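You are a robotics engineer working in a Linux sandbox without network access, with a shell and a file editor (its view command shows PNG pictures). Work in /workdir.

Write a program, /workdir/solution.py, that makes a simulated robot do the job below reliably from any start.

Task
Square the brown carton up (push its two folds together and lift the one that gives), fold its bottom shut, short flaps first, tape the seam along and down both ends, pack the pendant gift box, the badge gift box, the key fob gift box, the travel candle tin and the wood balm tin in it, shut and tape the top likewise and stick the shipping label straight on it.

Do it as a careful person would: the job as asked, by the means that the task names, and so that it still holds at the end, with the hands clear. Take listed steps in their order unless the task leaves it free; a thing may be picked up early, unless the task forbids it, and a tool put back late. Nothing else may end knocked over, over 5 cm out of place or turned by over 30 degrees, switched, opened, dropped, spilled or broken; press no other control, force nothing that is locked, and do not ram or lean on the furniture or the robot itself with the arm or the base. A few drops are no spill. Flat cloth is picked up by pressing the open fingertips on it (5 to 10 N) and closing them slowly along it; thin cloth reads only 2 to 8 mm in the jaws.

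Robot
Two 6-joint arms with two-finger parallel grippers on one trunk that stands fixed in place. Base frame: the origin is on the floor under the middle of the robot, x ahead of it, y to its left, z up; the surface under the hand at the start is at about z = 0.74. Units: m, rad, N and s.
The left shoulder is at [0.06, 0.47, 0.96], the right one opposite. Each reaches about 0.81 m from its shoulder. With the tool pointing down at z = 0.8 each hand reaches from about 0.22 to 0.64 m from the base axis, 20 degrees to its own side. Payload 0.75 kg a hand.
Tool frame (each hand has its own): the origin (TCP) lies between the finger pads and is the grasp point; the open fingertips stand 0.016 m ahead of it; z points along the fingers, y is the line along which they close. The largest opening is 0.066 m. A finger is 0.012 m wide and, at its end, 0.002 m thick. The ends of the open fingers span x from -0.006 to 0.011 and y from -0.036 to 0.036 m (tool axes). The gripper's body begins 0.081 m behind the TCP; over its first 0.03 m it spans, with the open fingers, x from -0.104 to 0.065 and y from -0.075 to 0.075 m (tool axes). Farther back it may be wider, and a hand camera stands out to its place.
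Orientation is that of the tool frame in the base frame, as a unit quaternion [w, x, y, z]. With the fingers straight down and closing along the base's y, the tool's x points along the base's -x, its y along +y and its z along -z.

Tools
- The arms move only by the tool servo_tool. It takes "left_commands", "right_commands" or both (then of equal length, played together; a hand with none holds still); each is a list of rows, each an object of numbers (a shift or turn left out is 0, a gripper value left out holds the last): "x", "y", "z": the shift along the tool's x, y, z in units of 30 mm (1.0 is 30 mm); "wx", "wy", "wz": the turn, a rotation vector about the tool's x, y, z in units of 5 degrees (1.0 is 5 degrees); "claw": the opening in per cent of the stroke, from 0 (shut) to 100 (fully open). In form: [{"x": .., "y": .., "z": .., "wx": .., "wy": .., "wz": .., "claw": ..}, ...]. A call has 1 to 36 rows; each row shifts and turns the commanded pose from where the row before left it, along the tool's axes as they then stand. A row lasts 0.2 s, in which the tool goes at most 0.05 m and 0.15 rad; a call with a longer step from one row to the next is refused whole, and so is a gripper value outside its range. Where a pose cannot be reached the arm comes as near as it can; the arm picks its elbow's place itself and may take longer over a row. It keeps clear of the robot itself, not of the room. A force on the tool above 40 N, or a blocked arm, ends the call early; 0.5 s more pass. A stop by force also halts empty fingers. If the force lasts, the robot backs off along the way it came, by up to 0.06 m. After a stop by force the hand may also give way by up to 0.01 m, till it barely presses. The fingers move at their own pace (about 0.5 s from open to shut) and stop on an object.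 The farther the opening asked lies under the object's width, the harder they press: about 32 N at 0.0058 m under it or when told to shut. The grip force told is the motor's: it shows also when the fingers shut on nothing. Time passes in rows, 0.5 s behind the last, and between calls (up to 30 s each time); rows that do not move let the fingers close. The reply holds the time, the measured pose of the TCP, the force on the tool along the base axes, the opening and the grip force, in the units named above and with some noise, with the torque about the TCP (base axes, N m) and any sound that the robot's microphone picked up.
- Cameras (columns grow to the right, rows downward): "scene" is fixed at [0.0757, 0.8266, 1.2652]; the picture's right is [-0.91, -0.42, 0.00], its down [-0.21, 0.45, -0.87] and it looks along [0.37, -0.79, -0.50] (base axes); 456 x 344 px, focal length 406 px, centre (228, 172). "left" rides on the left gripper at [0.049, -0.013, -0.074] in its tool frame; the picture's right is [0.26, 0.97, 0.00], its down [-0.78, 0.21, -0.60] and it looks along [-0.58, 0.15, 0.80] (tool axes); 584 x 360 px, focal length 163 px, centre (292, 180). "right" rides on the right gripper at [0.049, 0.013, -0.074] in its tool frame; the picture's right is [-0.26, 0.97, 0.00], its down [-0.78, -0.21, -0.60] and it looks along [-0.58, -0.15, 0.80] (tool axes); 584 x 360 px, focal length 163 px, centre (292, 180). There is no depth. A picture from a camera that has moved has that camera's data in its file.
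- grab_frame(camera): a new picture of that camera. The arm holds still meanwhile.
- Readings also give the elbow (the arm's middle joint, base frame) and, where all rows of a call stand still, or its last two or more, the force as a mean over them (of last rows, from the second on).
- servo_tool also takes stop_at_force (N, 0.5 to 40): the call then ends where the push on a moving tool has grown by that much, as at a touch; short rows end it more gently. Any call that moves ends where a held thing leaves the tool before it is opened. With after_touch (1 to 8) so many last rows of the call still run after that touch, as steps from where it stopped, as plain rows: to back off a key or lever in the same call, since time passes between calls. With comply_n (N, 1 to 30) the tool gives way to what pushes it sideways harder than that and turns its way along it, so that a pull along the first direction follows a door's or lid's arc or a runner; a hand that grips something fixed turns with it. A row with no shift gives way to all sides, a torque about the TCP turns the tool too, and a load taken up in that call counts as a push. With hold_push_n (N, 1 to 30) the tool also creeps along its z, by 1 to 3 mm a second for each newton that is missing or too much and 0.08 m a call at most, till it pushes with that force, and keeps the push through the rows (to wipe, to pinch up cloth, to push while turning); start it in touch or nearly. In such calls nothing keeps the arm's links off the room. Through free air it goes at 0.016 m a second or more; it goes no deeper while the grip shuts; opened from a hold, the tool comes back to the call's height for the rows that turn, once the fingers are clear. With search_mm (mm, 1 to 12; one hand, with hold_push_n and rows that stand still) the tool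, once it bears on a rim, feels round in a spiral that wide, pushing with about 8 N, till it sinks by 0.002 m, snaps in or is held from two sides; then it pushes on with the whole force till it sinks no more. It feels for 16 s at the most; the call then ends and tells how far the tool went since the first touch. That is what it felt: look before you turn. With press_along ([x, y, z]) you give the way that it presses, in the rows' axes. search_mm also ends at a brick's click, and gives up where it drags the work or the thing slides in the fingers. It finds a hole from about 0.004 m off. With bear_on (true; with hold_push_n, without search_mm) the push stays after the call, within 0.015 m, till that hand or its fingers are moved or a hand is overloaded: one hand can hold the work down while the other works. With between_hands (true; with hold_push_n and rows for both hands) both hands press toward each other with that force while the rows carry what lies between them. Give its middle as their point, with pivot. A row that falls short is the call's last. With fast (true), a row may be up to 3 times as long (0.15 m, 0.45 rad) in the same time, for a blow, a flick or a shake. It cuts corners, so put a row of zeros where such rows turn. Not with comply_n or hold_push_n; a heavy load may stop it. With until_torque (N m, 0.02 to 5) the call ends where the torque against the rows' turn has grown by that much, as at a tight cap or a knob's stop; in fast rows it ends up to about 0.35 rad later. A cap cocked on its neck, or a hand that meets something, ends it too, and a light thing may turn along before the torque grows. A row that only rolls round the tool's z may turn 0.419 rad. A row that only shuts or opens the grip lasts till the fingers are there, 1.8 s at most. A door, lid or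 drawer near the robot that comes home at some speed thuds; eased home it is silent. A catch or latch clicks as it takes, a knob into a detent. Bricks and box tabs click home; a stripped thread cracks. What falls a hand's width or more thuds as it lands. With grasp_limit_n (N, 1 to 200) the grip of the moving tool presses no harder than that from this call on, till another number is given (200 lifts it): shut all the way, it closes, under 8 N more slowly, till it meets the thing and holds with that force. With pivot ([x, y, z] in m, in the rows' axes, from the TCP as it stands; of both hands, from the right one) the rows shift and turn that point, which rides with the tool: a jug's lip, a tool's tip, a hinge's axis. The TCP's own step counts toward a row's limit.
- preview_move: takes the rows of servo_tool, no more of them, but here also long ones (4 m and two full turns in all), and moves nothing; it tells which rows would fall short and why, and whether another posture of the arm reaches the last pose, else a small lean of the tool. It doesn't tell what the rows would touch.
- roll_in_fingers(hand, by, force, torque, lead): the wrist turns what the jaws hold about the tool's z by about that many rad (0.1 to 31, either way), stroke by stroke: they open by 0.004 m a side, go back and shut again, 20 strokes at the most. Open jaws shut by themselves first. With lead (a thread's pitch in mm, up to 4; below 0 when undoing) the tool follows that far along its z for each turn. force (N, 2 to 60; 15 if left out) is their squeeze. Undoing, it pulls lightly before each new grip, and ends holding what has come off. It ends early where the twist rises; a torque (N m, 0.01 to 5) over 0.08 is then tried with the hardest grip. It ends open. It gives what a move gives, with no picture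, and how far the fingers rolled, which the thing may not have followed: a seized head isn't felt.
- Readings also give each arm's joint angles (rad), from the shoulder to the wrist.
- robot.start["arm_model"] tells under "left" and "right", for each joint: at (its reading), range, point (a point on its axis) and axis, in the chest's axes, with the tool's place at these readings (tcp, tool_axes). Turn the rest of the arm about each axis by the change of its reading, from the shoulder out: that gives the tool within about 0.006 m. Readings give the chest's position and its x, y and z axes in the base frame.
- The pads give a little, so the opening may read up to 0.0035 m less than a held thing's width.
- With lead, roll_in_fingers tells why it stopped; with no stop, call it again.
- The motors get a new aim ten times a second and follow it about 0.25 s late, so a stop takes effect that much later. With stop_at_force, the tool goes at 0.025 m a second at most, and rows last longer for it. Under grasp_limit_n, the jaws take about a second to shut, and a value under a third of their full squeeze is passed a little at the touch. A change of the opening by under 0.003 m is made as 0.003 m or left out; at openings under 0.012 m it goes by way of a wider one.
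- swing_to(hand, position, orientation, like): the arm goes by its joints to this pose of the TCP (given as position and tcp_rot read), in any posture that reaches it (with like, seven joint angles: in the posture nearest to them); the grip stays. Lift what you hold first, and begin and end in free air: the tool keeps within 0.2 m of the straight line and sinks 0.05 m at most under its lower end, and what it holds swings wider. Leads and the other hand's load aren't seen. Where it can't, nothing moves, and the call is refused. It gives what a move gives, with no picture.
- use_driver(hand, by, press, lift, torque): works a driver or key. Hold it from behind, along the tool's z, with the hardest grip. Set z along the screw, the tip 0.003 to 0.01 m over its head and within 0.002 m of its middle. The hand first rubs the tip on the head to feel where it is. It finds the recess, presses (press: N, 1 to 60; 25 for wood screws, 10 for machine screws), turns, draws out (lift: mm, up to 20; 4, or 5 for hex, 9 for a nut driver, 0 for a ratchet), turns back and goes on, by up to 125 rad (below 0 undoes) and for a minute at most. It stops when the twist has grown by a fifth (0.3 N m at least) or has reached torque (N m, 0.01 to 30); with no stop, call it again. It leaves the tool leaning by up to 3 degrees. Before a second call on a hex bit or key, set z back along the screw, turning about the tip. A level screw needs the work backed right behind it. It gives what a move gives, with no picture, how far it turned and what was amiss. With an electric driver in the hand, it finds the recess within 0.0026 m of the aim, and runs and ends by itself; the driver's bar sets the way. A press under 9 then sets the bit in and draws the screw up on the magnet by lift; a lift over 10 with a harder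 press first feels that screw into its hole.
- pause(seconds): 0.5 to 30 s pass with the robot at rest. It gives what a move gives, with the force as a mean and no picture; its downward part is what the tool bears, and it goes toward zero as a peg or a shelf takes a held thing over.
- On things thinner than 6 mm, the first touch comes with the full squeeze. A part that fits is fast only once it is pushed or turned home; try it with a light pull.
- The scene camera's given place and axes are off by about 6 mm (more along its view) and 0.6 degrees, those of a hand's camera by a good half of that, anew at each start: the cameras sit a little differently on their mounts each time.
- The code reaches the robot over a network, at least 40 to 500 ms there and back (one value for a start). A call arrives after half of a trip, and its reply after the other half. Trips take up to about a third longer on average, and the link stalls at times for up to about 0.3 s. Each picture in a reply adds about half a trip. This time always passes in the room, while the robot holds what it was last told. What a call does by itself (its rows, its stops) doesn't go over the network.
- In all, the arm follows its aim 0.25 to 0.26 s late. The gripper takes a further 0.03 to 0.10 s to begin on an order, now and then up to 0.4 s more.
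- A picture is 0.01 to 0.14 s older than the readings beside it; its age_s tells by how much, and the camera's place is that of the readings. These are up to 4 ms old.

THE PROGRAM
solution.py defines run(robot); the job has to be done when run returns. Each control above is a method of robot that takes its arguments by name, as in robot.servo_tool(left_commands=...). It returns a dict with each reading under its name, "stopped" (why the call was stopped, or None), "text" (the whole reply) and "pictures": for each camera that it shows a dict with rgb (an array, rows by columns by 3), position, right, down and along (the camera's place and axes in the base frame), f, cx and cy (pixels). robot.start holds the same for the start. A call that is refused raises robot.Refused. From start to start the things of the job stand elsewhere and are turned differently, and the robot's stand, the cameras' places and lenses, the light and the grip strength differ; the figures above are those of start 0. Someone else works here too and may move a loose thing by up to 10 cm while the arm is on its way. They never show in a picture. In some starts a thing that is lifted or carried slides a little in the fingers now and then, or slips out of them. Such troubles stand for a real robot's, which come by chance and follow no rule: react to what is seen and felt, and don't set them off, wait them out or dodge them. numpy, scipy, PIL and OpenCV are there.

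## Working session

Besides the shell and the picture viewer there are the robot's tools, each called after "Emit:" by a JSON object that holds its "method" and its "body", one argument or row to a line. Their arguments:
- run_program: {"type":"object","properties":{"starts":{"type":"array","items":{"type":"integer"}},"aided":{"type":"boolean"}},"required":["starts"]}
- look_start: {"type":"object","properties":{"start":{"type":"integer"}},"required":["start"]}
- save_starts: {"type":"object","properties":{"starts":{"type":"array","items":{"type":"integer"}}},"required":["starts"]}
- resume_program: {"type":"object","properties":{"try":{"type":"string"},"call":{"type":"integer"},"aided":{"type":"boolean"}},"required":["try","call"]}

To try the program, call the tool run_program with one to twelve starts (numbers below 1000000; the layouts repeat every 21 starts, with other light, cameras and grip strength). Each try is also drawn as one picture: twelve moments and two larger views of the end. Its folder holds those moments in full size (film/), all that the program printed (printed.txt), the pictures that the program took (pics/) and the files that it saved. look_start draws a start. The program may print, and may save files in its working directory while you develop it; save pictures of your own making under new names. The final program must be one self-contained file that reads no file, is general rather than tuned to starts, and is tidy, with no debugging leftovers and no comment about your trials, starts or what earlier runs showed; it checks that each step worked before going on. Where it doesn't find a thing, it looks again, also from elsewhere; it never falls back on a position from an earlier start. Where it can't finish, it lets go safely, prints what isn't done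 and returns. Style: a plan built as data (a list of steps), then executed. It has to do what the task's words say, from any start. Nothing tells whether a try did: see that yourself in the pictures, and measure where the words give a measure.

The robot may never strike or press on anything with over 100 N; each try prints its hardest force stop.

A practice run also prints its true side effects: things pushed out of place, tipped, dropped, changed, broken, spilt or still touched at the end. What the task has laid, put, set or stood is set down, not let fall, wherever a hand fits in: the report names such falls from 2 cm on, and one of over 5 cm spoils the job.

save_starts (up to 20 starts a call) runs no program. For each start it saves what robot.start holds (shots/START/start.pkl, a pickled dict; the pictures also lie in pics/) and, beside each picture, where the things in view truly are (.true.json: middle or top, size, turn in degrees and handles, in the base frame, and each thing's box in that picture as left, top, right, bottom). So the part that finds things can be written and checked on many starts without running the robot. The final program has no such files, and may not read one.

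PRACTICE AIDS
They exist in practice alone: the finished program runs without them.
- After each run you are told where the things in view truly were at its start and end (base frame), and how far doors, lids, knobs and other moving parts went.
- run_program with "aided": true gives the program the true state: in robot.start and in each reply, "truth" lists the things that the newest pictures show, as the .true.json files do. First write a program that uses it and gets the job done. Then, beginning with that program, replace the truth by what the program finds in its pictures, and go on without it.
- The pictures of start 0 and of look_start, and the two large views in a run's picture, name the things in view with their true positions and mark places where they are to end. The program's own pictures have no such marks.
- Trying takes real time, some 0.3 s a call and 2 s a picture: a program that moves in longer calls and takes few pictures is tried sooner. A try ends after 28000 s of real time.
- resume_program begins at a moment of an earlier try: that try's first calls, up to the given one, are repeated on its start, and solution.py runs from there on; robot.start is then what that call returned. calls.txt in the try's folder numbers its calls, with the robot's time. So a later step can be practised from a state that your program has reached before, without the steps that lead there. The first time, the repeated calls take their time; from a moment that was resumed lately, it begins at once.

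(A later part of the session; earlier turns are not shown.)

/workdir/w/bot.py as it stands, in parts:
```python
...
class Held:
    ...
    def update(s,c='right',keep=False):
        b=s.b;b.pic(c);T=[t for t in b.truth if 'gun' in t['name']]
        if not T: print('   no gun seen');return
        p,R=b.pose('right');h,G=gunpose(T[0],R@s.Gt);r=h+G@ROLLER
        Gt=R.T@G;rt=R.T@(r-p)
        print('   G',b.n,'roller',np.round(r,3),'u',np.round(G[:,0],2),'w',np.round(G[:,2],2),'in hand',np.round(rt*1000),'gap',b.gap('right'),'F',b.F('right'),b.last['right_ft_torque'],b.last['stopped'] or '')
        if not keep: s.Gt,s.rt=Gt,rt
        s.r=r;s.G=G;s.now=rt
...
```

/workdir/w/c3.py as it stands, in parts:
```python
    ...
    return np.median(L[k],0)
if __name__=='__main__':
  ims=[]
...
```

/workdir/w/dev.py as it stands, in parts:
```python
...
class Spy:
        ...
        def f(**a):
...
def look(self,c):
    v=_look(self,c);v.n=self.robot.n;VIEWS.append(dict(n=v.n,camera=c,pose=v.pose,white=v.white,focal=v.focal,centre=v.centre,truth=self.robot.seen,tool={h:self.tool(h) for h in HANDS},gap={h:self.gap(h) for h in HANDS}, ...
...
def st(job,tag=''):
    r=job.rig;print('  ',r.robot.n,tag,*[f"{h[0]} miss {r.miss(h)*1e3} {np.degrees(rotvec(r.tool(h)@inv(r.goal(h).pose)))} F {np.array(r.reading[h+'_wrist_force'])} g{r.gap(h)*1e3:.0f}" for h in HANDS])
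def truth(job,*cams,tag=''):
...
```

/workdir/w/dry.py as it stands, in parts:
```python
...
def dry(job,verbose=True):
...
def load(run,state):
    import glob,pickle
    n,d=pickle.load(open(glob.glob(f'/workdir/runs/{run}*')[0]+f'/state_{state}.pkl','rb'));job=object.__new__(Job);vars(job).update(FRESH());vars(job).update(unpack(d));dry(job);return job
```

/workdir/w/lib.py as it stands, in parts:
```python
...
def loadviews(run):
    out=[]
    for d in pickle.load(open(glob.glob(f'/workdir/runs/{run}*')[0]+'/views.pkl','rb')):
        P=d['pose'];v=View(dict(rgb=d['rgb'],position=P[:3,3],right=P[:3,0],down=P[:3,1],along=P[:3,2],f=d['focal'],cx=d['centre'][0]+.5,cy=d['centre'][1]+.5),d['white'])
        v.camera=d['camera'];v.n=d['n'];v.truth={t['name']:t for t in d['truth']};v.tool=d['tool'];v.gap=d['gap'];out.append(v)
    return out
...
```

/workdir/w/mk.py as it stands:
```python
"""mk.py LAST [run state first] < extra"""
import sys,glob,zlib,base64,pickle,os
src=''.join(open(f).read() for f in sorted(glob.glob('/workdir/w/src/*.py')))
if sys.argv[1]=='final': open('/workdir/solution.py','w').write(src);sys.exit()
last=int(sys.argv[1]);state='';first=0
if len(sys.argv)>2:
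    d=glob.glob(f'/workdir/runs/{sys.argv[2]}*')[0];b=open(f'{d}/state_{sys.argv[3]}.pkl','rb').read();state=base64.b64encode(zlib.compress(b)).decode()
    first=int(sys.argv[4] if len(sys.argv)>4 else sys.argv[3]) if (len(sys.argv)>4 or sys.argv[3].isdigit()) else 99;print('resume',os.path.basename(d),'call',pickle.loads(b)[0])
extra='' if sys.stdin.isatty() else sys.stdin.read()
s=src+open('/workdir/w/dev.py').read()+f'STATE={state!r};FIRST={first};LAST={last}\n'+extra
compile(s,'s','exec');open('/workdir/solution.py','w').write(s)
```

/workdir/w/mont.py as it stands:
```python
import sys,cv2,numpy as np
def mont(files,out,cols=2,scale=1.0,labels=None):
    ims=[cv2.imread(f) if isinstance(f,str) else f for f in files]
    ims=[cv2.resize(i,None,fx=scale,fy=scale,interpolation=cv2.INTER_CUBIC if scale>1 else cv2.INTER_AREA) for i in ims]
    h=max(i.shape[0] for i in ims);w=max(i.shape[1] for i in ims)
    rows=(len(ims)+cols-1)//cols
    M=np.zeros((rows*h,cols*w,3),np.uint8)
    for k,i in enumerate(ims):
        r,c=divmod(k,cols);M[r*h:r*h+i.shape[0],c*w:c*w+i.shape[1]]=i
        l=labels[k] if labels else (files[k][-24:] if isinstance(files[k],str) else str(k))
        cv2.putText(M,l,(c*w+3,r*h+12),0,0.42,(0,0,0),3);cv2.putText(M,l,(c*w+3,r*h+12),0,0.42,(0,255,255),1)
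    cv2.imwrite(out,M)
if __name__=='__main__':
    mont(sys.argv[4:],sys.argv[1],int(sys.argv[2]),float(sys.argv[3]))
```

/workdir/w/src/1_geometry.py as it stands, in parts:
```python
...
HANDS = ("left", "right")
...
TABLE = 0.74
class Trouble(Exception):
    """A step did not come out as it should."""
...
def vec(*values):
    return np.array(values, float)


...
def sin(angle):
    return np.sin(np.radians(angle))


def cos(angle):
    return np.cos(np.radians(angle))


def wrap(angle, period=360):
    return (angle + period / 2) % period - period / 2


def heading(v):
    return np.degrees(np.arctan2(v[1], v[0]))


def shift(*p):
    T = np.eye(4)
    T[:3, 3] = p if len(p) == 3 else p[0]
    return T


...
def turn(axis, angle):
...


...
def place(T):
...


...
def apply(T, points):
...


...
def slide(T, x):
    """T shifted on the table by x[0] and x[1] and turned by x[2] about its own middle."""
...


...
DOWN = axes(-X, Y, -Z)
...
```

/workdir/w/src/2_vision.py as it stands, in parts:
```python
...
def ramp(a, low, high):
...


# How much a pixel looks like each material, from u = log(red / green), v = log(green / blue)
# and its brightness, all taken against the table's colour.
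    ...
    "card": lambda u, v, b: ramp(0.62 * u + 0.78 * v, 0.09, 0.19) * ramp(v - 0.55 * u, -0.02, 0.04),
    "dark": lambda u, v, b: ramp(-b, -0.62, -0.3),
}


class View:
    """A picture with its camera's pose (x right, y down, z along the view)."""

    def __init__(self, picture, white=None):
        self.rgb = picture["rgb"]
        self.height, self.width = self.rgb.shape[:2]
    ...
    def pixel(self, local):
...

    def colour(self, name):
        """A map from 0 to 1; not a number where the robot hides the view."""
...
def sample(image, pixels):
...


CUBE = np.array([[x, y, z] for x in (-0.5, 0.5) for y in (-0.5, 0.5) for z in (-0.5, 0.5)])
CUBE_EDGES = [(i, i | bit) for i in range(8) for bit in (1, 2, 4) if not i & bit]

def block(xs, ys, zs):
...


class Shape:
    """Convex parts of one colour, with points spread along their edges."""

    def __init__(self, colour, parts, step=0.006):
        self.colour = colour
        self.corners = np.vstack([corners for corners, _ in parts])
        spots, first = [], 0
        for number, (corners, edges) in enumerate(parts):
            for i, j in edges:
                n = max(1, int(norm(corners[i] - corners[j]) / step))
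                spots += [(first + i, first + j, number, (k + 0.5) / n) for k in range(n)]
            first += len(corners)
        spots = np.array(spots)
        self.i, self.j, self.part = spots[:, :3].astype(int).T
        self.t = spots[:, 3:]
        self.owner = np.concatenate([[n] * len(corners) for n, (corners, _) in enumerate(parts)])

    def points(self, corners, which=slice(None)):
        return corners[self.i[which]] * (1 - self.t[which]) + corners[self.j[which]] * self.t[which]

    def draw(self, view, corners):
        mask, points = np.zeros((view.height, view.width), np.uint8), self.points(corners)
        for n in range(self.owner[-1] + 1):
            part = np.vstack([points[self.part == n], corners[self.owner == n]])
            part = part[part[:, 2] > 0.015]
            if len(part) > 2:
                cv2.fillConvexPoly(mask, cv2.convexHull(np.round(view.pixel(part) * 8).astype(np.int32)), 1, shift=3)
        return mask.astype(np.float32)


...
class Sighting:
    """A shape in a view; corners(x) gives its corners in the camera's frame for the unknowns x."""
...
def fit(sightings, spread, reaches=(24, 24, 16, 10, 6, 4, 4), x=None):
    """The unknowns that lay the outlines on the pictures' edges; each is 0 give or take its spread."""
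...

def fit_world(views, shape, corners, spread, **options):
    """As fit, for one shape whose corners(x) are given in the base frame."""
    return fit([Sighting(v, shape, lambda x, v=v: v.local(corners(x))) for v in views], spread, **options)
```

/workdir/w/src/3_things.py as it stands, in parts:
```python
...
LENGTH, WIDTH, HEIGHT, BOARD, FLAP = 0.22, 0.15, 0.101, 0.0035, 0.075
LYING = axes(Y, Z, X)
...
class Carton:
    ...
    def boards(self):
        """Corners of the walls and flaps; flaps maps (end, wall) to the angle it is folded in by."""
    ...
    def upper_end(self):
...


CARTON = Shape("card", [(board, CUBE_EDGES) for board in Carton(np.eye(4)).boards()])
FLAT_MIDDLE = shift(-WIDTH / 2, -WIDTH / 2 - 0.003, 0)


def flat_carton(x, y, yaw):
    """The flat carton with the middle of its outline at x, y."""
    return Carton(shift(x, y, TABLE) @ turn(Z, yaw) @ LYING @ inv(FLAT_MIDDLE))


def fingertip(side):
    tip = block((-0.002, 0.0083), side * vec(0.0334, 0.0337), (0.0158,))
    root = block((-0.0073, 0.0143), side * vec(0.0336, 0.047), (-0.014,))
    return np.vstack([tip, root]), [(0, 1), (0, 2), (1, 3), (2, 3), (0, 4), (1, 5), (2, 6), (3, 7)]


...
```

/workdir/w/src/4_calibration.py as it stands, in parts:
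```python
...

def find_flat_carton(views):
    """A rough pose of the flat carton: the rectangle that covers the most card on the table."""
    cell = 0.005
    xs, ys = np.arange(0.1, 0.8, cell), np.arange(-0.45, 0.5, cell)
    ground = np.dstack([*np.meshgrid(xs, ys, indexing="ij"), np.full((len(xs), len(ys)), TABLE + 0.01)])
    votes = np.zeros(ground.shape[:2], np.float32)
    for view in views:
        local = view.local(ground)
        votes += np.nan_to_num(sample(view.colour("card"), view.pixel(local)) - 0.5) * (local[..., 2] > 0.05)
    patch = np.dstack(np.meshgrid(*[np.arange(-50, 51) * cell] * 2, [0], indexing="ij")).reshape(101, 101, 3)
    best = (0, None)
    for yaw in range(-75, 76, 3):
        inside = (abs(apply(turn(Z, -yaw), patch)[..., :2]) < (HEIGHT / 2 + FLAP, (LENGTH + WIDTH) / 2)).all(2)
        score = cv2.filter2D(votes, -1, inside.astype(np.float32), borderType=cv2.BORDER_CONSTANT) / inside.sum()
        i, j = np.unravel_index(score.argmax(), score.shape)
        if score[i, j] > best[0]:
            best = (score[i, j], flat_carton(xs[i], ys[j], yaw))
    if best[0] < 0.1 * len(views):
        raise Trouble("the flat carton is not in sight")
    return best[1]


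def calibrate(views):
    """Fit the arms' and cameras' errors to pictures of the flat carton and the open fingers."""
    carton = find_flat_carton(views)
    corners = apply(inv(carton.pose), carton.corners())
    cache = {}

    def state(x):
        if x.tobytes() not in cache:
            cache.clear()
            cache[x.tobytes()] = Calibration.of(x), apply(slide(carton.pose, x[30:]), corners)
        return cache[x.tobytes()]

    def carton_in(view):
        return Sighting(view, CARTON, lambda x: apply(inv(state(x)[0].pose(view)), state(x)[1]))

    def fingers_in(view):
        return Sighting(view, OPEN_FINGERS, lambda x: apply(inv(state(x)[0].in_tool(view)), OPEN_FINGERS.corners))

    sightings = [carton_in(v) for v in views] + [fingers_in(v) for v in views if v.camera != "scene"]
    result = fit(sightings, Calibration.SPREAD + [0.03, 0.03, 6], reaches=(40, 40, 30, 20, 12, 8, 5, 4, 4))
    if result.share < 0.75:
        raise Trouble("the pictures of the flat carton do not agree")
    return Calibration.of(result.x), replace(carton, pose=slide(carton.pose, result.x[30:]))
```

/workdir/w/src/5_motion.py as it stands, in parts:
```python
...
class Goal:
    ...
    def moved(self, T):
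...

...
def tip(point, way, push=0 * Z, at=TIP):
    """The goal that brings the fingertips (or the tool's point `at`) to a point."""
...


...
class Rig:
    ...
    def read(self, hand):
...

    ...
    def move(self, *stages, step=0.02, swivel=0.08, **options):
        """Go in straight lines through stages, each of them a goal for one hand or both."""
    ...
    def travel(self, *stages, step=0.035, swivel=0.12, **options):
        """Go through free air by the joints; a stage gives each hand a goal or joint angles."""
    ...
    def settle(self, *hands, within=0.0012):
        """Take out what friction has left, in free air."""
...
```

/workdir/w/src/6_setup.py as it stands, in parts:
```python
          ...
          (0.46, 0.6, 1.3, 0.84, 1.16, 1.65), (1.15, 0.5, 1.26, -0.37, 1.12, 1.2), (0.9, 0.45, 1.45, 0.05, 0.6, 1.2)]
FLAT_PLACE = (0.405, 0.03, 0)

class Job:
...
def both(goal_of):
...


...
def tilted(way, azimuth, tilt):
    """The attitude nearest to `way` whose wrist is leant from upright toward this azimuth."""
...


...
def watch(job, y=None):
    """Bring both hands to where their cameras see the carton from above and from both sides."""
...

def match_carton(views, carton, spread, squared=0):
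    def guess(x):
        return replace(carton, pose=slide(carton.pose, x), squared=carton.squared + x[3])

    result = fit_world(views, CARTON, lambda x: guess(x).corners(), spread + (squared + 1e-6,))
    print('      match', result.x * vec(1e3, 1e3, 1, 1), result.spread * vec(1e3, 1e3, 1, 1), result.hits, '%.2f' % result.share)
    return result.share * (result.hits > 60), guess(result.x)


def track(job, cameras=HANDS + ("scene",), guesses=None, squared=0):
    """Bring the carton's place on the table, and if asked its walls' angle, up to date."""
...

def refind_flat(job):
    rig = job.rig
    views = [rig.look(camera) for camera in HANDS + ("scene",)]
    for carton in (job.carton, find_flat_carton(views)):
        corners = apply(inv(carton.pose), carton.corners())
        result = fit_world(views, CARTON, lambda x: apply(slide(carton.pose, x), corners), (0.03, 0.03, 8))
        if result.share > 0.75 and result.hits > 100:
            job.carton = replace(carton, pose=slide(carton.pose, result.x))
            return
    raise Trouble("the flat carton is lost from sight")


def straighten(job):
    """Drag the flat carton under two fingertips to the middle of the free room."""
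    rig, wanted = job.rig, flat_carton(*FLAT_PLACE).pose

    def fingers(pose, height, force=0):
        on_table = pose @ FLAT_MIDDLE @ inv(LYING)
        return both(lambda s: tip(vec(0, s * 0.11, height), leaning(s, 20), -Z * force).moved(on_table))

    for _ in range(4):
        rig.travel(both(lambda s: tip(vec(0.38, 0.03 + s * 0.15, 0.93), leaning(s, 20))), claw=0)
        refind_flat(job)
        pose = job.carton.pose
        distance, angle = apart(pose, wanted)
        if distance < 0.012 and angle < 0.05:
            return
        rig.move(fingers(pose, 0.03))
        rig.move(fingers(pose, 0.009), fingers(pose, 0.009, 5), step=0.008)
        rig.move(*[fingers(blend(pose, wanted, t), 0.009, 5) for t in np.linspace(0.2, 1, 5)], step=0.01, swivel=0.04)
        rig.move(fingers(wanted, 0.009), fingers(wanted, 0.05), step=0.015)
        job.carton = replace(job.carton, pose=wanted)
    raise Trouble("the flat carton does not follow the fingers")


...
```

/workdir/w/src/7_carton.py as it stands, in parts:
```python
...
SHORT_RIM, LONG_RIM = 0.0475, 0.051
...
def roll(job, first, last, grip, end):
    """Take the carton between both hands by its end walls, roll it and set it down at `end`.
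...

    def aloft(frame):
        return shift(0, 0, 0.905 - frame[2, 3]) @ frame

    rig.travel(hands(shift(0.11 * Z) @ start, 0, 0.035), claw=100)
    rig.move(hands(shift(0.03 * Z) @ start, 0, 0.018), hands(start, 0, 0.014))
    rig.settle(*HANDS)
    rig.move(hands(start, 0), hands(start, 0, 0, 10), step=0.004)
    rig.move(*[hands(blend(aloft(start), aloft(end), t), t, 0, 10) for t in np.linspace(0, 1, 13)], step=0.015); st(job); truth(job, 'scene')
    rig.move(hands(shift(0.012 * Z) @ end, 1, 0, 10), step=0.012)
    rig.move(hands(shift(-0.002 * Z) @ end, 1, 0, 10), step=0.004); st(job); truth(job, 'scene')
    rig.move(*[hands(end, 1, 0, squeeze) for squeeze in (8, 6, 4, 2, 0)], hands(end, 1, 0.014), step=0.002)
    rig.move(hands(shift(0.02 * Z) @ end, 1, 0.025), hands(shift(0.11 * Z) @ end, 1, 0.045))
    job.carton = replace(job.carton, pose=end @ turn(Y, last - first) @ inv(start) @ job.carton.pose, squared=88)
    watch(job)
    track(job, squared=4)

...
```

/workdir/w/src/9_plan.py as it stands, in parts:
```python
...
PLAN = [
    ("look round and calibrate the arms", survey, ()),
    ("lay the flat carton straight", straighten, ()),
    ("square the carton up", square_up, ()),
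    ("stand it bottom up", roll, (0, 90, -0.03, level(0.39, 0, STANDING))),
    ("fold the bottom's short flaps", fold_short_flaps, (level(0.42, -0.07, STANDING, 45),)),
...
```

View /workdir/w/a.png

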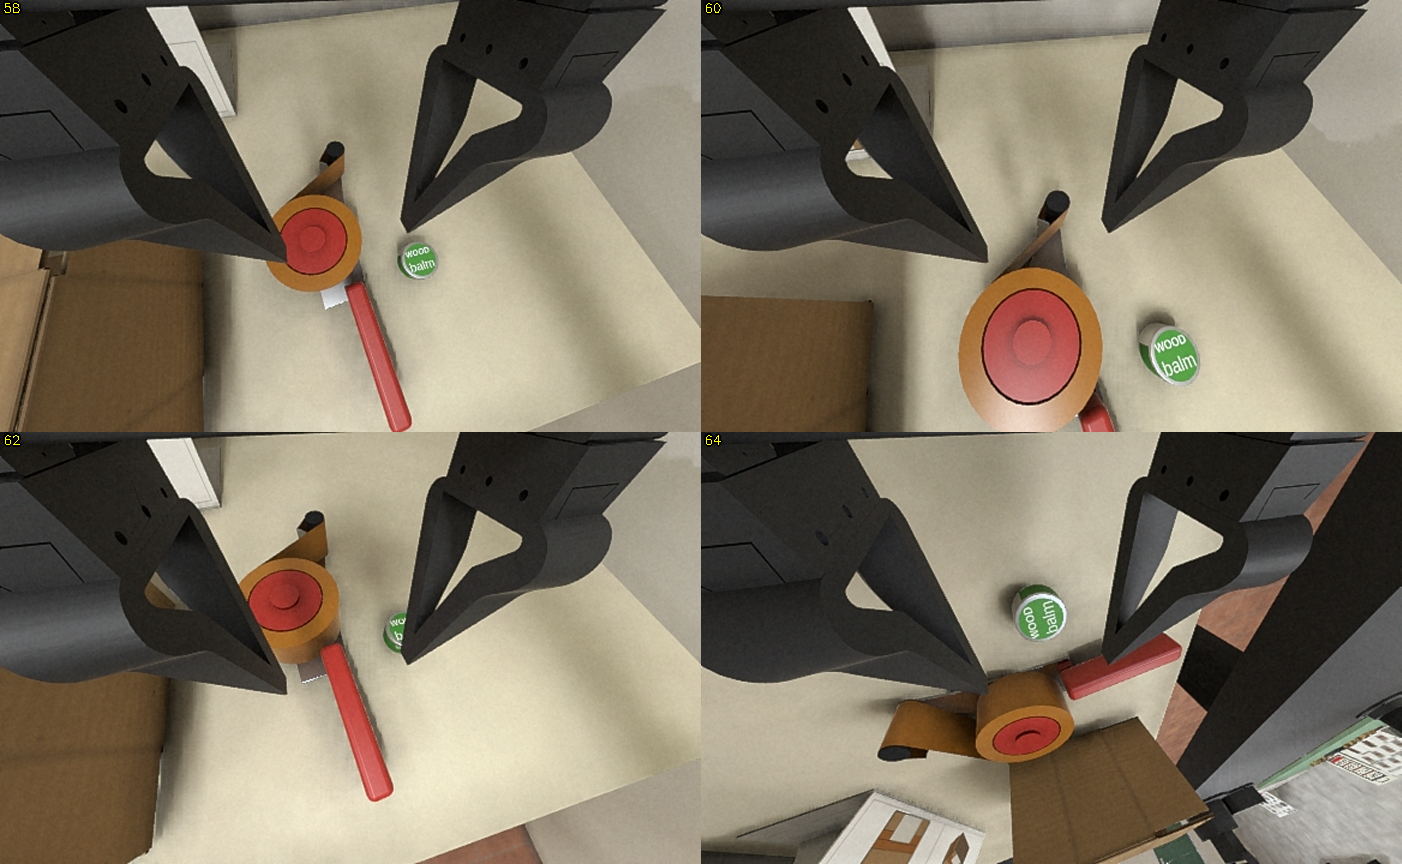

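```bash
cd /workdir; python3 - <<'E'
p='w/src/2_vision.py';s=open(p).read()
s=s.replace('''# How much a pixel looks''','''def hue(middle, width, low, high):
    return lambda u, v, b: ramp(np.hypot(u, v), low, high) * ramp(-abs(wrap(heading((u, v)) - middle)), -width - 10, -width)


# How much a pixel looks''')
s=s.replace('''    "dark": lambda u, v, b: ramp(-b, -0.62, -0.3),
''','''    "dark": lambda u, v, b: ramp(-b, -0.62, -0.3),
    "red": lambda u, v, b: ramp(u - abs(v), 0.15, 0.4),
    "orange": hue(58, 14, 0.3, 0.5),
    "yellow": hue(86, 10, 0.2, 0.7),
    "green": hue(130, 28, 0.08, 0.3),
    "teal": hue(190, 15, 0.15, 0.5),
    "purple": hue(290, 14, 0.2, 0.5),
    "pink": hue(328, 16, 0.12, 0.32),
''')
s=s.replace('''class Shape:
    """Convex parts of one colour, with points spread along their edges."""

    def __init__(self, colour, parts, step=0.006):
        self.colour = colour
''','''def box(xs, ys, zs):
    return block(xs, ys, zs), CUBE_EDGES


def drum(x, y, radius, zs, n=24):
    angles = np.arange(n) * 360 / n
    corners = np.array([(x + radius * cos(a), y + radius * sin(a), z) for z in zs for a in angles])
    rims = [(k + i, k + (i + 1) % n) for k in range(0, len(corners), n) for i in range(n)]
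    return corners, rims + [(i, i + n) for i in range(len(corners) - n)]


class Shape:
    """Convex parts of one colour, with points spread along their edges."""

    def __init__(self, colour, parts, step=0.006):
        self.colour = colour
''')
s=s.replace('''CUBE = np.array([[x, y, z] for x in (-0.5, 0.5) for y in (-0.5, 0.5) for z in (-0.5, 0.5)])
''','')
a=s.index("def fit_world")
s=s[:a]+'''def fit_world(views, shapes, pose, spread, **options):
    """As fit, for rigid shapes that have the pose(x) in the base frame."""
    return fit([Sighting(v, shape, lambda x, v=v, shape=shape: v.local(apply(pose(x), shape.corners)))
                for v in views for shape in shapes], spread, **options)


def spot(views, shapes, height, yaws):
    """A rough pose for shapes that lie on the table: where they cover the most of their colours."""
    cell = 0.005
    xs, ys = np.arange(0.15, 0.8, cell), np.arange(-0.6, 0.6, cell)
    scores = np.zeros((len(yaws), len(xs), len(ys)), np.float32)
    for shape in shapes:
        ground = np.dstack([*np.meshgrid(xs, ys, indexing="ij"), np.full(scores.shape[1:], TABLE + height + shape.corners[:, 2].mean())])
        votes = np.zeros(scores.shape[1:], np.float32)
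        for view in views:
            local = view.local(ground)
            votes += np.nan_to_num(sample(view.colour(shape.colour), view.pixel(local)) - 0.25) * (local[..., 2] > 0.05)
        for score, yaw in zip(scores, yaws):
            corners, patch = apply(turn(Z, yaw), shape.corners)[:, 1::-1] / cell + 50, np.zeros((101, 101), np.float32)
            for n in range(shape.owner[-1] + 1):
                cv2.fillConvexPoly(patch, cv2.convexHull(np.round(corners[shape.owner == n]).astype(np.int32)), 1)
            score += cv2.filter2D(votes, -1, patch / patch.sum(), borderType=cv2.BORDER_CONSTANT)
    k, i, j = np.unravel_index(scores.argmax(), scores.shape)
    return shift(xs[i], ys[j], TABLE + height) @ turn(Z, yaws[k])
'''
open(p,'w').write(s)

p='w/src/3_things.py';s=open(p).read()
s=s.replace('''def flat_carton(x, y, yaw):
    """The flat carton with the middle of its outline at x, y."""
    return Carton(shift(x, y, TABLE) @ turn(Z, yaw) @ LYING @ inv(FLAT_MIDDLE))
''','''FLAT = Shape("card", [(board, CUBE_EDGES) for board in Carton(LYING @ inv(FLAT_MIDDLE)).boards()])


def flat_carton(on_table):
    """The flat carton with the middle of its outline at this pose."""
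    return Carton(on_table @ LYING @ inv(FLAT_MIDDLE))


@dataclass
class Thing:
    """Something that lies on the table; its frame is `height` above it."""
    name: str
    shapes: list
    height: float
    yaws: range

    def match(self, views, pose, spread=(0.02, 0.02, 10)):
        result = fit_world(views, self.shapes, lambda x: slide(pose, x), spread, reaches=(12, 12, 8, 6, 4, 4))
        return result.share * (result.hits >= 12), slide(pose, result.x)

    def find(self, views, expected=None):
        """The thing's pose, or None if it is not in sight."""
        share, pose = (0, None) if expected is None else self.match(views, expected)
        if share < 0.7:
            rough = spot(views, self.shapes, self.height, self.yaws)
            share, pose = max([(share, pose)] + [self.match(views, slide(rough, (0, 0, yaw))) for yaw in (0, 25, -25)],
                              key=lambda pair: pair[0])
        return pose if share > 0.5 else None


def gift_box(name, colour, *size):
    parts = [box(*[(-side / 2, side / 2) for side in size])]
    return Thing(name, [Shape(colour, parts, 0.004)], size[2] / 2, range(-90, 90, 10))


def tin(name, colour, radius, height):
    return Thing(name, [Shape(colour, [drum(0, 0, radius, (-height / 2, height / 2))], 0.004)], height / 2, range(1))


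PENDANT = gift_box("pendant gift box", "teal", 0.06, 0.045, 0.026)
BADGE = gift_box("badge gift box", "yellow", 0.052, 0.052, 0.032)
KEY_FOB = gift_box("key fob gift box", "purple", 0.075, 0.046, 0.022)
CANDLE = tin("travel candle tin", "pink", 0.025, 0.038)
BALM = tin("wood balm tin", "green", 0.0225, 0.024)

# The tape gun's frame lies in the middle of its handle: x toward the roller, y toward the roll.
GUN = Thing("red tape gun", [Shape("red", [box((-0.06, 0.07), (-0.01, 0.01), (-0.016, 0.016)),
                                       drum(0.129, 0.026, 0.036, (0.024,))]),
                         Shape("orange", [drum(0.129, 0.026, 0.053, (-0.024, 0.024), 32)])], 0.029, range(-180, 180, 6))
''')
s=s.replace("FLAT_MIDDLE = shift(-WIDTH / 2, -WIDTH / 2 - 0.003, 0)\n\n\nFLAT","FLAT_MIDDLE = shift(-WIDTH / 2, -WIDTH / 2 - 0.003, 0)\nFLAT")
open(p,'w').write(s)

p='w/src/4_calibration.py';s=open(p).read()
a=s.index("def find_flat_carton");b=s.index("def calibrate")
s=s[:a]+s[b:]
s=s.replace('''    carton = find_flat_carton(views)
    corners = apply(inv(carton.pose), carton.corners())
    cache = {}''','''    rough, cache = spot(views, [FLAT], 0, FLAT_YAWS), {}''')
s=s.replace("apply(slide(carton.pose, x[30:]), corners)","apply(slide(rough, x[30:]), FLAT.corners)")
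s=s.replace("Sighting(view, CARTON,","Sighting(view, FLAT,")
s=s.replace("replace(carton, pose=slide(carton.pose, result.x[30:]))","flat_carton(slide(rough, result.x[30:]))")
open(p,'w').write(s)
p='w/src/3_things.py';s=open(p).read()
s=s.replace(".boards()])\n\n\ndef flat_carton",".boards()])\nFLAT_YAWS = range(-75, 76, 3)\n\n\ndef flat_carton");open(p,'w').write(s)

p='w/src/6_setup.py';s=open(p).read()
s=s.replace("result = fit_world(views, CARTON, lambda x: guess(x).corners(), spread + (squared + 1e-6,))",
"result = fit([Sighting(v, CARTON, lambda x, v=v: v.local(guess(x).corners())) for v in views], spread + (squared + 1e-6,))")
a=s.index("def refind_flat");b=s.index("def straighten")
s=s[:a]+'''def refind_flat(job):
    views = [job.rig.look(camera) for camera in HANDS + ("scene",)]
    for pose in (job.carton.pose @ FLAT_MIDDLE @ inv(LYING), spot(views, [FLAT], 0, FLAT_YAWS)):
        result = fit_world(views, [FLAT], lambda x: slide(pose, x), (0.03, 0.03, 8))
        if result.share > 0.75 and result.hits > 100:
            job.carton = flat_carton(slide(pose, result.x))
            return
    raise Trouble("the flat carton is lost from sight")


'''+s[b:]
s=s.replace("FLAT_PLACE = (0.405, 0.03, 0)","FLAT_PLACE = shift(0.405, 0.03, TABLE)").replace("flat_carton(*FLAT_PLACE)","flat_carton(FLAT_PLACE)")
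open(p,'w').write(s)
E
cat > /tmp/t.py <<'E'
exec(open('/workdir/w/lib.py').read())
def rep(th,views,T):
    t0=time.time();p=th.find(views);t=T.get(th.name)
    if p is None: print(th.name,'none',t and t['centre']);return
    c=np.array(t['handles'][0] if 'gun' in th.name else t['centre']) if t else 0
    print(th.name,(place(p)-c)*1e3,'%.1f'%wrap(heading(p[:3,0])-(t['yaw'] if t else 0),180),'share %.2f'%th.match(views,p)[0],'%.1fs'%(time.time()-t0))
    return p
if __name__=='__main__':
  V=loadviews('057');T={}
  for v in V: T.update(v.truth)
  for vs in [V]+[[v] for v in V]:
    for th in (GUN,BALM): rep(th,vs,T)
  W=[v for v in loadviews('058') if v.n in (31,32,33,39,40,41,61,62,63)]
  for v in W: T.update(v.truth)
  for vs in (W[:3],W[6:],[W[6]]):
    print()
    for th in (GUN,BALM,PENDANT,BADGE,KEY_FOB,CANDLE): rep(th,vs,T)
  for k,t in T.items():
    if 'carton' not in k: print(t)
E
python3 /tmp/t.py
```

```text
red tape gun [3.39 2.81 0.  ] 0.4 share 0.84 0.6s
wood balm tin none [0.435, -0.39, 0.752]
red tape gun [3.09 2.64 0.  ] 0.2 share 1.01 0.3s
wood balm tin [ 3.18 -8.92  0.  ] -66.2 share 0.61 0.0s
red tape gun [ 8.06 -9.19  0.  ] 5.9 share 0.56 0.3s
wood balm tin none [0.435, -0.39, 0.752]
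red tape gun [4.11 3.08 0.  ] 0.3 share 0.88 0.4s
wood balm tin [0.79 1.45 0.  ] 89.9 share 0.61 0.1s
red tape gun [ 4.82 -2.23  0.  ] 3.8 share 0.76 0.4s
wood balm tin [ 0.08 18.5   0.  ] -89.0 share 0.55 0.0s
red tape gun [2.59 4.65 0.  ] 0.7 share 0.70 0.3s
wood balm tin none [0.435, -0.39, 0.752]
red tape gun [5.4 2.2 0. ] 1.0 share 0.66 0.4s
wood balm tin [3.99 2.59 0.  ] 89.6 share 0.63 0.0s

red tape gun [1.49 3.23 0.  ] -0.0 share 0.92 0.5s
wood balm tin [1.51 3.66 0.  ] -88.2 share 0.54 0.1s
pendant gift box [-2.04 -0.58  0.  ] 0.8 share 0.89 0.1s
badge gift box [-2.66  1.03  0.  ] 1.6 share 0.83 0.1s
key fob gift box [-1.88  2.22  0.  ] -0.3 share 0.81 0.1s
travel candle tin [-4.74  1.89  0.  ] 66.0 share 0.71 0.1s

red tape gun none [0.449, -0.283, 0.769]
wood balm tin [2.3  3.59 0.  ] 63.0 share 0.55 0.1s
pendant gift box [-2.13  1.02  0.  ] 1.2 share 0.81 0.1s
badge gift box [-2.48  1.78  0.  ] 1.1 share 0.86 0.1s
key fob gift box [-1.65  0.49  0.  ] 2.3 share 0.72 0.1s
travel candle tin [-4.26  2.01  0.  ] -63.9 share 0.70 0.1s

red tape gun none [0.449, -0.283, 0.769]
wood balm tin none [0.435, -0.39, 0.752]
pendant gift box [-2.    1.06  0.  ] 2.0 share 0.78 0.1s
badge gift box [-2.22  1.12  0.  ] 2.3 share 0.91 0.1s
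key fob gift box [-1.56  0.43  0.  ] 2.5 share 0.82 0.1s
travel candle tin [-3.87  1.75  0.  ] -63.5 share 0.57 0.0s
{'name': 'pendant gift box', 'centre': [0.31, 0.295, 0.753], 'size': [0.06, 0.045, 0.026], 'yaw': -86.0, 'tilt': 0, 'foot_top_z': [0.74, 0.766]}
{'name': 'badge gift box', 'centre': [0.315, 0.39, 0.756], 'size': [0.052, 0.052, 0.032], 'yaw': -96.0, 'tilt': 0, 'foot_top_z': [0.74, 0.772]}
{'name': 'key fob gift box', 'centre': [0.395, 0.3, 0.751], 'size': [0.075, 0.046, 0.022], 'yaw': -93.0, 'tilt': 0, 'foot_top_z': [0.74, 0.762]}
{'name': 'travel candle tin', 'centre': [0.405, 0.4, 0.759], 'size': [0.052, 0.049, 0.038], 'yaw': -90.0, 'tilt': 0, 'foot_top_z': [0.74, 0.778]}
{'name': 'wood balm tin', 'centre': [0.435, -0.39, 0.752], 'size': [0.046, 0.044, 0.024], 'yaw': -90.0, 'tilt': 0, 'foot_top_z': [0.74, 0.764]}
{'name': 'shipping label', 'centre': [0.54, 0.34, 0.815], 'size': [0.076, 0.114, 0.0], 'yaw': -90.0, 'tilt': 0, 'foot_top_z': [0.814, 0.816]}
{'name': 'red tape gun', 'centre': [0.449, -0.283, 0.769], 'size': [0.307, 0.125, 0.058], 'yaw': 5.0, 'tilt': 0, 'foot_top_z': [0.74, 0.798], 'handles': [[0.357, -0.308, 0.769]]}
{'name': 'label feeder', 'centre': [0.566, 0.34, 0.777], 'size': [0.12, 0.118, 0.075], 'yaw': -90.0, 'tilt': 0, 'foot_top_z': [0.74, 0.815]}
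```

```bash
cd /workdir; cat > /tmp/t2.py <<'E'
exec(open('/workdir/w/lib.py').read())
V=loadviews('057');W=[v for v in loadviews('058') if v.n in (31,32,33,61)]
ims=[]
for v,th,c in [(V[0],BALM,(.438,-.387,.752)),(V[1],BALM,(.438,-.387,.752)),(V[3],BALM,(.438,-.387,.752)),(W[0],CANDLE,(.403,.401,.759)),(W[3],CANDLE,(.403,.401,.759)),(W[0],KEY_FOB,(.393,.301,.751))]:
    p=v.pixel(v.local(vec(*c))).astype(int);r=32;x0,y0=max(p[0]-r,0),max(p[1]-r,0)
    a=v.rgb[y0:y0+2*r,x0:x0+2*r,::-1];m=v.colour(th.shapes[0].colour)[y0:y0+2*r,x0:x0+2*r]
    mm=np.dstack([np.nan_to_num(m,nan=0),np.nan_to_num(m,nan=0),np.nan_to_num(m,nan=1)])*255
    ims.append(np.vstack([a,mm.astype(np.uint8)]))
mont(ims,'/workdir/w/a.png',6,3.5)
E
python3 /tmp/t2.py
```

```text
(no output)
```

View /workdir/w/a.png

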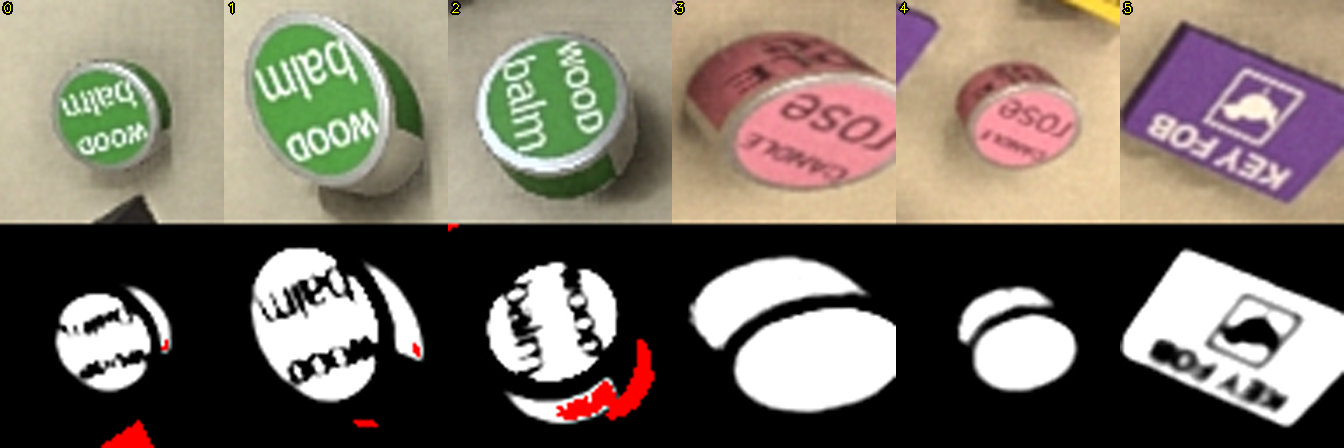

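```bash
cd /workdir; cat > /tmp/t2.py <<'E'
exec(open('/workdir/w/lib.py').read())
V=loadviews('057');W=[v for v in loadviews('058') if v.n in (31,32,33,61,39,79)]
for vs,th,c,h in [(V,BALM,(.438,-.387,.752),.012),(W,CANDLE,(.403,.401,.759),.019)]:
    sh=Shape(th.shapes[0].colour,[drum(0,0,.021,(0,))],.004)
    r=fit_world(vs,[sh],lambda x: shift(vec(*c)+Z*h+x[:3])@np.diag([1+x[3],1+x[3],1,1]),(.005,.005,.003,.1),reaches=(6,6,4,4,4))
    print(r.x*1e3,.021*(1+r.x[3]),r.share,r.hits)
# gun parts
G=shift(.357+.003,-.308+.003,.769)@turn(Z,5.2)
for name,col,x0,y0,r0,zs in(('hub','red',.129,.026,.036,(.024,)),('roll','orange',.129,.026,.053,(-.024,.024)),('roller','dark',.2343,-.0326,.013,(.025,))):
    sh=Shape(col,[drum(0,0,r0,zs,32)],.003)
    r=fit_world(V,[sh],lambda x: G@shift(x0+x[0],y0+x[1],x[2])@np.diag([1+x[3],1+x[3],1,1]),(.003,.003,.003,.1),reaches=(6,6,4,4,4))
    print(name,r.x[:3]*1e3,r0*(1+r.x[3]),r.share,r.hits)
sh=Shape('red',[box((-.06,.07),(-.01,.01),(-.016,.016))],.003)
r=fit_world(V,[sh],lambda x: G@shift(x[:3])@np.diag([1+x[3],1+x[4],1+x[5],1]),(.003,.003,.002,.1,.1,.1),reaches=(6,6,4,4,4));print(r.x*1e3,r.share,r.hits)
E
python3 /tmp/t2.py
```

```text
[ -0.18   0.39   0.9  -60.99] 0.01971921770992761 0.7142857142857143 80
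[-0.13  0.42 -1.17 69.58] 0.02246117308962486 0.8263888888888888 119
hub [-0.48  0.56  1.2 ] 0.03660224599866541 0.9970845481049563 342
roll [0.   0.06 1.93] 0.05280519258012823 0.7300884955752213 495
roller [-1.66  0.73  0.08] 0.012985451085237902 0.8072916666666666 155
[   1.17   -0.73    0.51  -21.05   64.97 -152.05] 0.9452554744525548 518
```

```bash
cd /workdir; python3 - <<'E'
p='w/src/2_vision.py';s=open(p).read()
a=s.index("def drum(");b=s.index("class Shape")
s=s[:a]+'''def prism(outline, zs):
    corners, n = np.array([(x, y, z) for z in zs for x, y in outline]), len(outline)
    rims = [(k + i, k + (i + 1) % n) for k in range(0, len(corners), n) for i in range(n)]
    return corners, rims + [(i, i + n) for i in range(len(corners) - n)]


def drum(x, y, radius, zs):
    return prism([(x + radius * cos(a), y + radius * sin(a)) for a in range(0, 360, 12)], zs)


'''+s[b:]
open(p,'w').write(s)
p='w/src/3_things.py';s=open(p).read()
s=s.replace('''def tin(name, colour, radius, height):
    return Thing(name, [Shape(colour, [drum(0, 0, radius, (-height / 2, height / 2))], 0.004)], height / 2, range(1))''','''def tin(name, colour, radius, height):
    """A tin is known by the coloured disc on its lid."""
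    return Thing(name, [Shape(colour, [drum(0, 0, radius - 0.0027, (height / 2,))], 0.004)], height / 2, range(1))''')
a=s.index("GUN = Thing");b=s.index("def fingertip")
s=s[:a]+'''HANDLE = prism([(a * y, a * z) for a in (1, -1) for y, z in ((0.01, -0.012), (0.01, 0.012), (0.006, 0.016), (-0.006, 0.016))],
               (-0.058, 0.07))
GUN = Thing("red tape gun", [Shape("red", [(np.roll(HANDLE[0], 1, 1), HANDLE[1]), drum(0.129, 0.026, 0.0365, (0.0245,))]),
                             Shape("orange", [drum(0.129, 0.026, 0.053, (-0.024, 0.024))])], 0.029, range(-180, 180, 6))
ROLLER, ROLLER_RADIUS = vec(0.2335, -0.032, 0), 0.013
GUN_WEIGHT, GUN_BALANCE = 4.5, vec(0.115, 0.015, 0)


'''+s[b:]
open(p,'w').write(s)

p='w/src/7_carton.py';s=open(p).read()
s+='''

def fold_long_flaps(job):
    """Push both long flaps in at once; they spring back half way."""
    rig, deck = job.rig, job.carton.deck()
    ways = {1: tilted(DOWN, 52, 50), -1: tilted(DOWN, 210, 42)}

    def pushing(angle, radius, force=0, gap=0.004):
        inward, height = radius * sin(angle) - gap * cos(angle), radius * cos(angle) + gap * sin(angle)
        return both(lambda s: tip(vec(s * (WIDTH / 2 + 0.001 - inward), 0, LONG_RIM + height), ways[s],
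                                  -force * vec(s * cos(angle), 0, sin(angle))).moved(deck))

    rig.travel(pushing(-14, 0.1), claw=0)
    rig.move(pushing(-10, 0.064))
    rig.settle(*HANDS)
    rig.move(*[pushing(angle, radius, force) for angle, radius, force in (
        (-2, 0.064, 0), (5, 0.064, 4), (15, 0.064, 7), (25, 0.064, 7), (35, 0.063, 6))], step=0.008); st(job); truth(job, 'scene')
    rig.move(*[pushing(angle, radius, force) for angle, radius, force in (
        (50, 0.062, 5), (65, 0.06, 4), (80, 0.058, 4), (90, 0.056, 5), (90, 0.056, 10))], step=0.008); st(job); truth(job, 'scene')
    rig.move(pushing(80, 0.058), pushing(60, 0.062), pushing(40, 0.07), pushing(25, 0.1), step=0.012)
    up = job.carton.upper_end()
    job.carton.flaps.update({(up, 0): 49, (up, 2): 49})
    watch(job)
    track(job, squared=2)
'''
s=s.replace("; st(job); truth(job, 'scene')","",6)
open(p,'w').write(s)
p='w/src/9_plan.py';s=open(p).read()
s=s.replace("45),)),\n","45),)),\n    (\"fold the bottom's long flaps\", fold_long_flaps, ()),\n")
open(p,'w').write(s)
E
grep -c "st(job)" w/src/*.py; python3 w/mk.py 5 064 5 </dev/null; cat > /tmp/d.py <<'E'
exec(open('/workdir/w/dry.py').read()); job=load(sys.argv[1],sys.argv[2])
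for name,a,args in PLAN[int(sys.argv[3] if len(sys.argv)>3 else sys.argv[2]):S.LAST+1]:
    print(name)
    try: a(job,*args)
    except Trouble as e:
        import traceback;print('TROUBLE',e,[f.lineno for f in traceback.extract_tb(e.__traceback__)])
E
python3 /tmp/d.py 064 5 | cut -c1-250; python3 /tmp/t.py | grep -i "tin\|gun" | grep -v name
```

```text
w/src/1_geometry.py:0
w/src/2_vision.py:0
w/src/3_things.py:0
w/src/4_calibration.py:0
w/src/5_motion.py:0
w/src/6_setup.py:1
w/src/7_carton.py:1
w/src/9_plan.py:0
resume 064_start14 call 98
fold the bottom's long flaps
red tape gun [2.99 2.95 0.  ] 0.4 share 0.86 0.6s
wood balm tin [2.71 3.13 0.  ] -65.0 share 0.68 0.1s
red tape gun [2.99 2.62 0.  ] 0.3 share 1.03 0.3s
wood balm tin [3.   2.17 0.  ] 65.0 share 0.70 0.0s
red tape gun [  9.76 -14.36   0.  ] 8.5 share 0.64 0.3s
wood balm tin [2.56 3.   0.  ] -90.0 share 0.83 0.0s
red tape gun [2.91 3.06 0.  ] 0.4 share 0.85 0.3s
wood balm tin none [0.435, -0.39, 0.752]
red tape gun [2.53 3.84 0.  ] 0.7 share 0.88 0.3s
wood balm tin [2.53 4.09 0.  ] 65.0 share 0.83 0.0s
red tape gun [2.95 3.18 0.  ] 1.2 share 0.81 0.3s
wood balm tin none [0.435, -0.39, 0.752]
red tape gun [4.55 3.43 0.  ] 0.6 share 0.70 0.3s
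wood balm tin [-13.66   5.56   0.  ] 90.0 share 0.56 0.0s
red tape gun [1.46 2.87 0.  ] 0.4 share 0.87 0.4s
wood balm tin [2.06 2.16 0.  ] -65.0 share 0.84 0.1s
travel candle tin [-2.78 -0.03  0.  ] -90.0 share 0.81 0.1s
red tape gun none [0.449, -0.283, 0.769]
wood balm tin [1.91 2.29 0.  ] -65.0 share 0.82 0.1s
travel candle tin [-2.27  0.78  0.  ] 90.0 share 0.70 0.1s
red tape gun none [0.449, -0.283, 0.769]
wood balm tin [1.64 2.33 0.  ] 65.0 share 1.00 0.0s
travel candle tin [-2.12  1.26  0.  ] 65.0 share 0.73 0.0s
```

Emit:
{"method": "resume_program", "body": {
  "try": "064_start14",
  "call": 98,
  "aided": true
}}

```text
start 14: the program ran to its end; ended at 226 s after 13 calls; force stops 0; side effects: none; picture: runs/065_start14/film.png
truly, at the start (base frame, m): brown carton middle [0.425, 0.105, 0.742], turned -90.0 degrees; pendant gift box middle [0.31, 0.295, 0.753], turned -86.0 degrees; brown carton inside top [0.38, 0.105, 0.818], turned -90.0 degrees; badge gift box middle [0.315, 0.39, 0.756], turned -96.0 degrees; key fob gift box middle [0.395, 0.3, 0.751], turned -93.0 degrees; travel candle tin middle [0.405, 0.4, 0.759], turned -90.0 degrees; wood balm tin middle [0.435, -0.39, 0.752], turned -90.0 degrees; shipping label middle [0.54, 0.34, 0.815], turned -90.0 degrees; brown carton back bottom flap middle [0.336, -0.045, 0.751], turned to 0.0 degrees (shut 90.0, open 0.0); brown carton right bottom flap middle [0.34, -0.08, 0.744], turned to -0.0 degrees (shut 90.0, open 0.0); brown carton front bottom flap middle [0.336, 0.105, 0.742], turned to 0.0 degrees (shut 90.0, open 0.0); brown carton back wall middle [0.425, -0.045, 0.751], turned to 178.0 degrees (shut 90.0, open 0.0); brown carton left bottom flap middle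 [0.34, 0.14, 0.748], turned to 0.0 degrees (shut 90.0, open 0.0); brown carton left wall middle [0.425, 0.14, 0.748], turned to 2.0 degrees (shut 90.0, open 0.0); brown carton back top flap middle [0.514, -0.045, 0.751], turned to 0.0 degrees (shut 90.0, open 0.0); label feeder middle [0.566, 0.34, 0.777], turned -90.0 degrees
truly, at the end (base frame, m): brown carton middle [0.357, -0.13, 0.866], turned -45.0 degrees; pendant gift box middle [0.31, 0.295, 0.753], turned -86.0 degrees; brown carton inside top [0.411, -0.075, 0.911], turned -45.0 degrees; badge gift box middle [0.315, 0.39, 0.756], turned -96.0 degrees; key fob gift box middle [0.395, 0.3, 0.751], turned -93.0 degrees; travel candle tin middle [0.405, 0.4, 0.759], turned -90.0 degrees; wood balm tin middle [0.435, -0.39, 0.752], turned -90.0 degrees; shipping label middle [0.54, 0.34, 0.815], turned -90.0 degrees; brown carton front bottom flap middle [0.377, -0.11, 0.943], turned to 47.9 degrees (shut 90.0, open 0.0); brown carton right bottom flap middle [0.467, -0.128, 0.91], turned to 95.4 degrees (shut 90.0, open 0.0); brown carton left bottom flap middle [0.359, -0.027, 0.909], turned to 95.7 degrees (shut 90.0, open 0.0); brown carton left wall middle [0.334, 0.001, 0.866], turned to 87.4 degrees (shut 90.0, open 0.0); brown carton right wall middle [0.493, -0.156, 0.866], turned to 87.4 degrees (shut 90.0, open 0.0); brown carton back bottom flap middle [0.449, -0.046, 0.943], turned to 48.1 degrees (shut 90.0, open 0.0); brown carton back wall middle [0.469, -0.025, 0.866], turned to 92.6 degrees (shut 90.0, open 0.0); brown carton front top flap middle [0.357, -0.129, 0.778], turned to 1.5 degrees (shut 90.0, open 0.0)
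truly, parts that move: brown carton back bottom flap turns from 90 (shut) to 0 (open) degrees: 0 at the start, 0 to 90.5 on the way, 48.1 at the end; brown carton right bottom flap turns from 90 (shut) to 0 (open) degrees: -0 at the start, -0 to 172 on the way, 95.4 at the end; brown carton front bottom flap turns from 90 (shut) to 0 (open) degrees: 0 at the start, 0 to 90.5 on the way, 47.9 at the end; brown carton back wall turns from 90 (shut) to 0 (open) degrees: 178 at the start, 89.9 to 178 on the way, 92.6 at the end; brown carton left bottom flap turns from 90 (shut) to 0 (open) degrees: 0 at the start, 0 to 172 on the way, 95.7 at the end; brown carton left wall turns from 90 (shut) to 0 (open) degrees: 2 at the start, 2 to 90.1 on the way, 87.4 at the end; brown carton back top flap turns from 90 (shut) to 0 (open) degrees: 0 at the start, -1.9 to 0.7 on the way, 0.3 at the end; brown carton right wall turns from 90 (shut) to 0 (open) degrees: 80.9 at the start, 80.9 to 90.1 on the way, 87.4 at the end
   105  l miss [-1.2 -2.3 -2.5] [-0.1 -0.1 -0.1] F [ 2.4 -3.1 15.1] g0 r miss [ 0.4 -0.2 -1.2] [-0.1  0.3 -0.1] F [ 4.9  3.1 13.6] g0
   >> 106  c [411.2 -79.6 866.1] yaw 44.5 est-true [ 0.9  7.7 -0.1] [-0.   0.2  0.3] wall 87.8 bb 90 fb 90 lb 96 rb 95 bt -2
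      match [-1.6  0.   0.4 -1. ] [0.3 0.5 0.2 0.7] 462 0.95
[5] fold the bottom's long flaps: done, call 111, t 223.9
   >> 111  c [413.  -77.4 866.1] yaw 44.6 est-true [-2.5  5.6 -0.1] [ 0.  -0.2  0.6] wall 87.4 bb 48 fb 48 lb 96 rb 95
```

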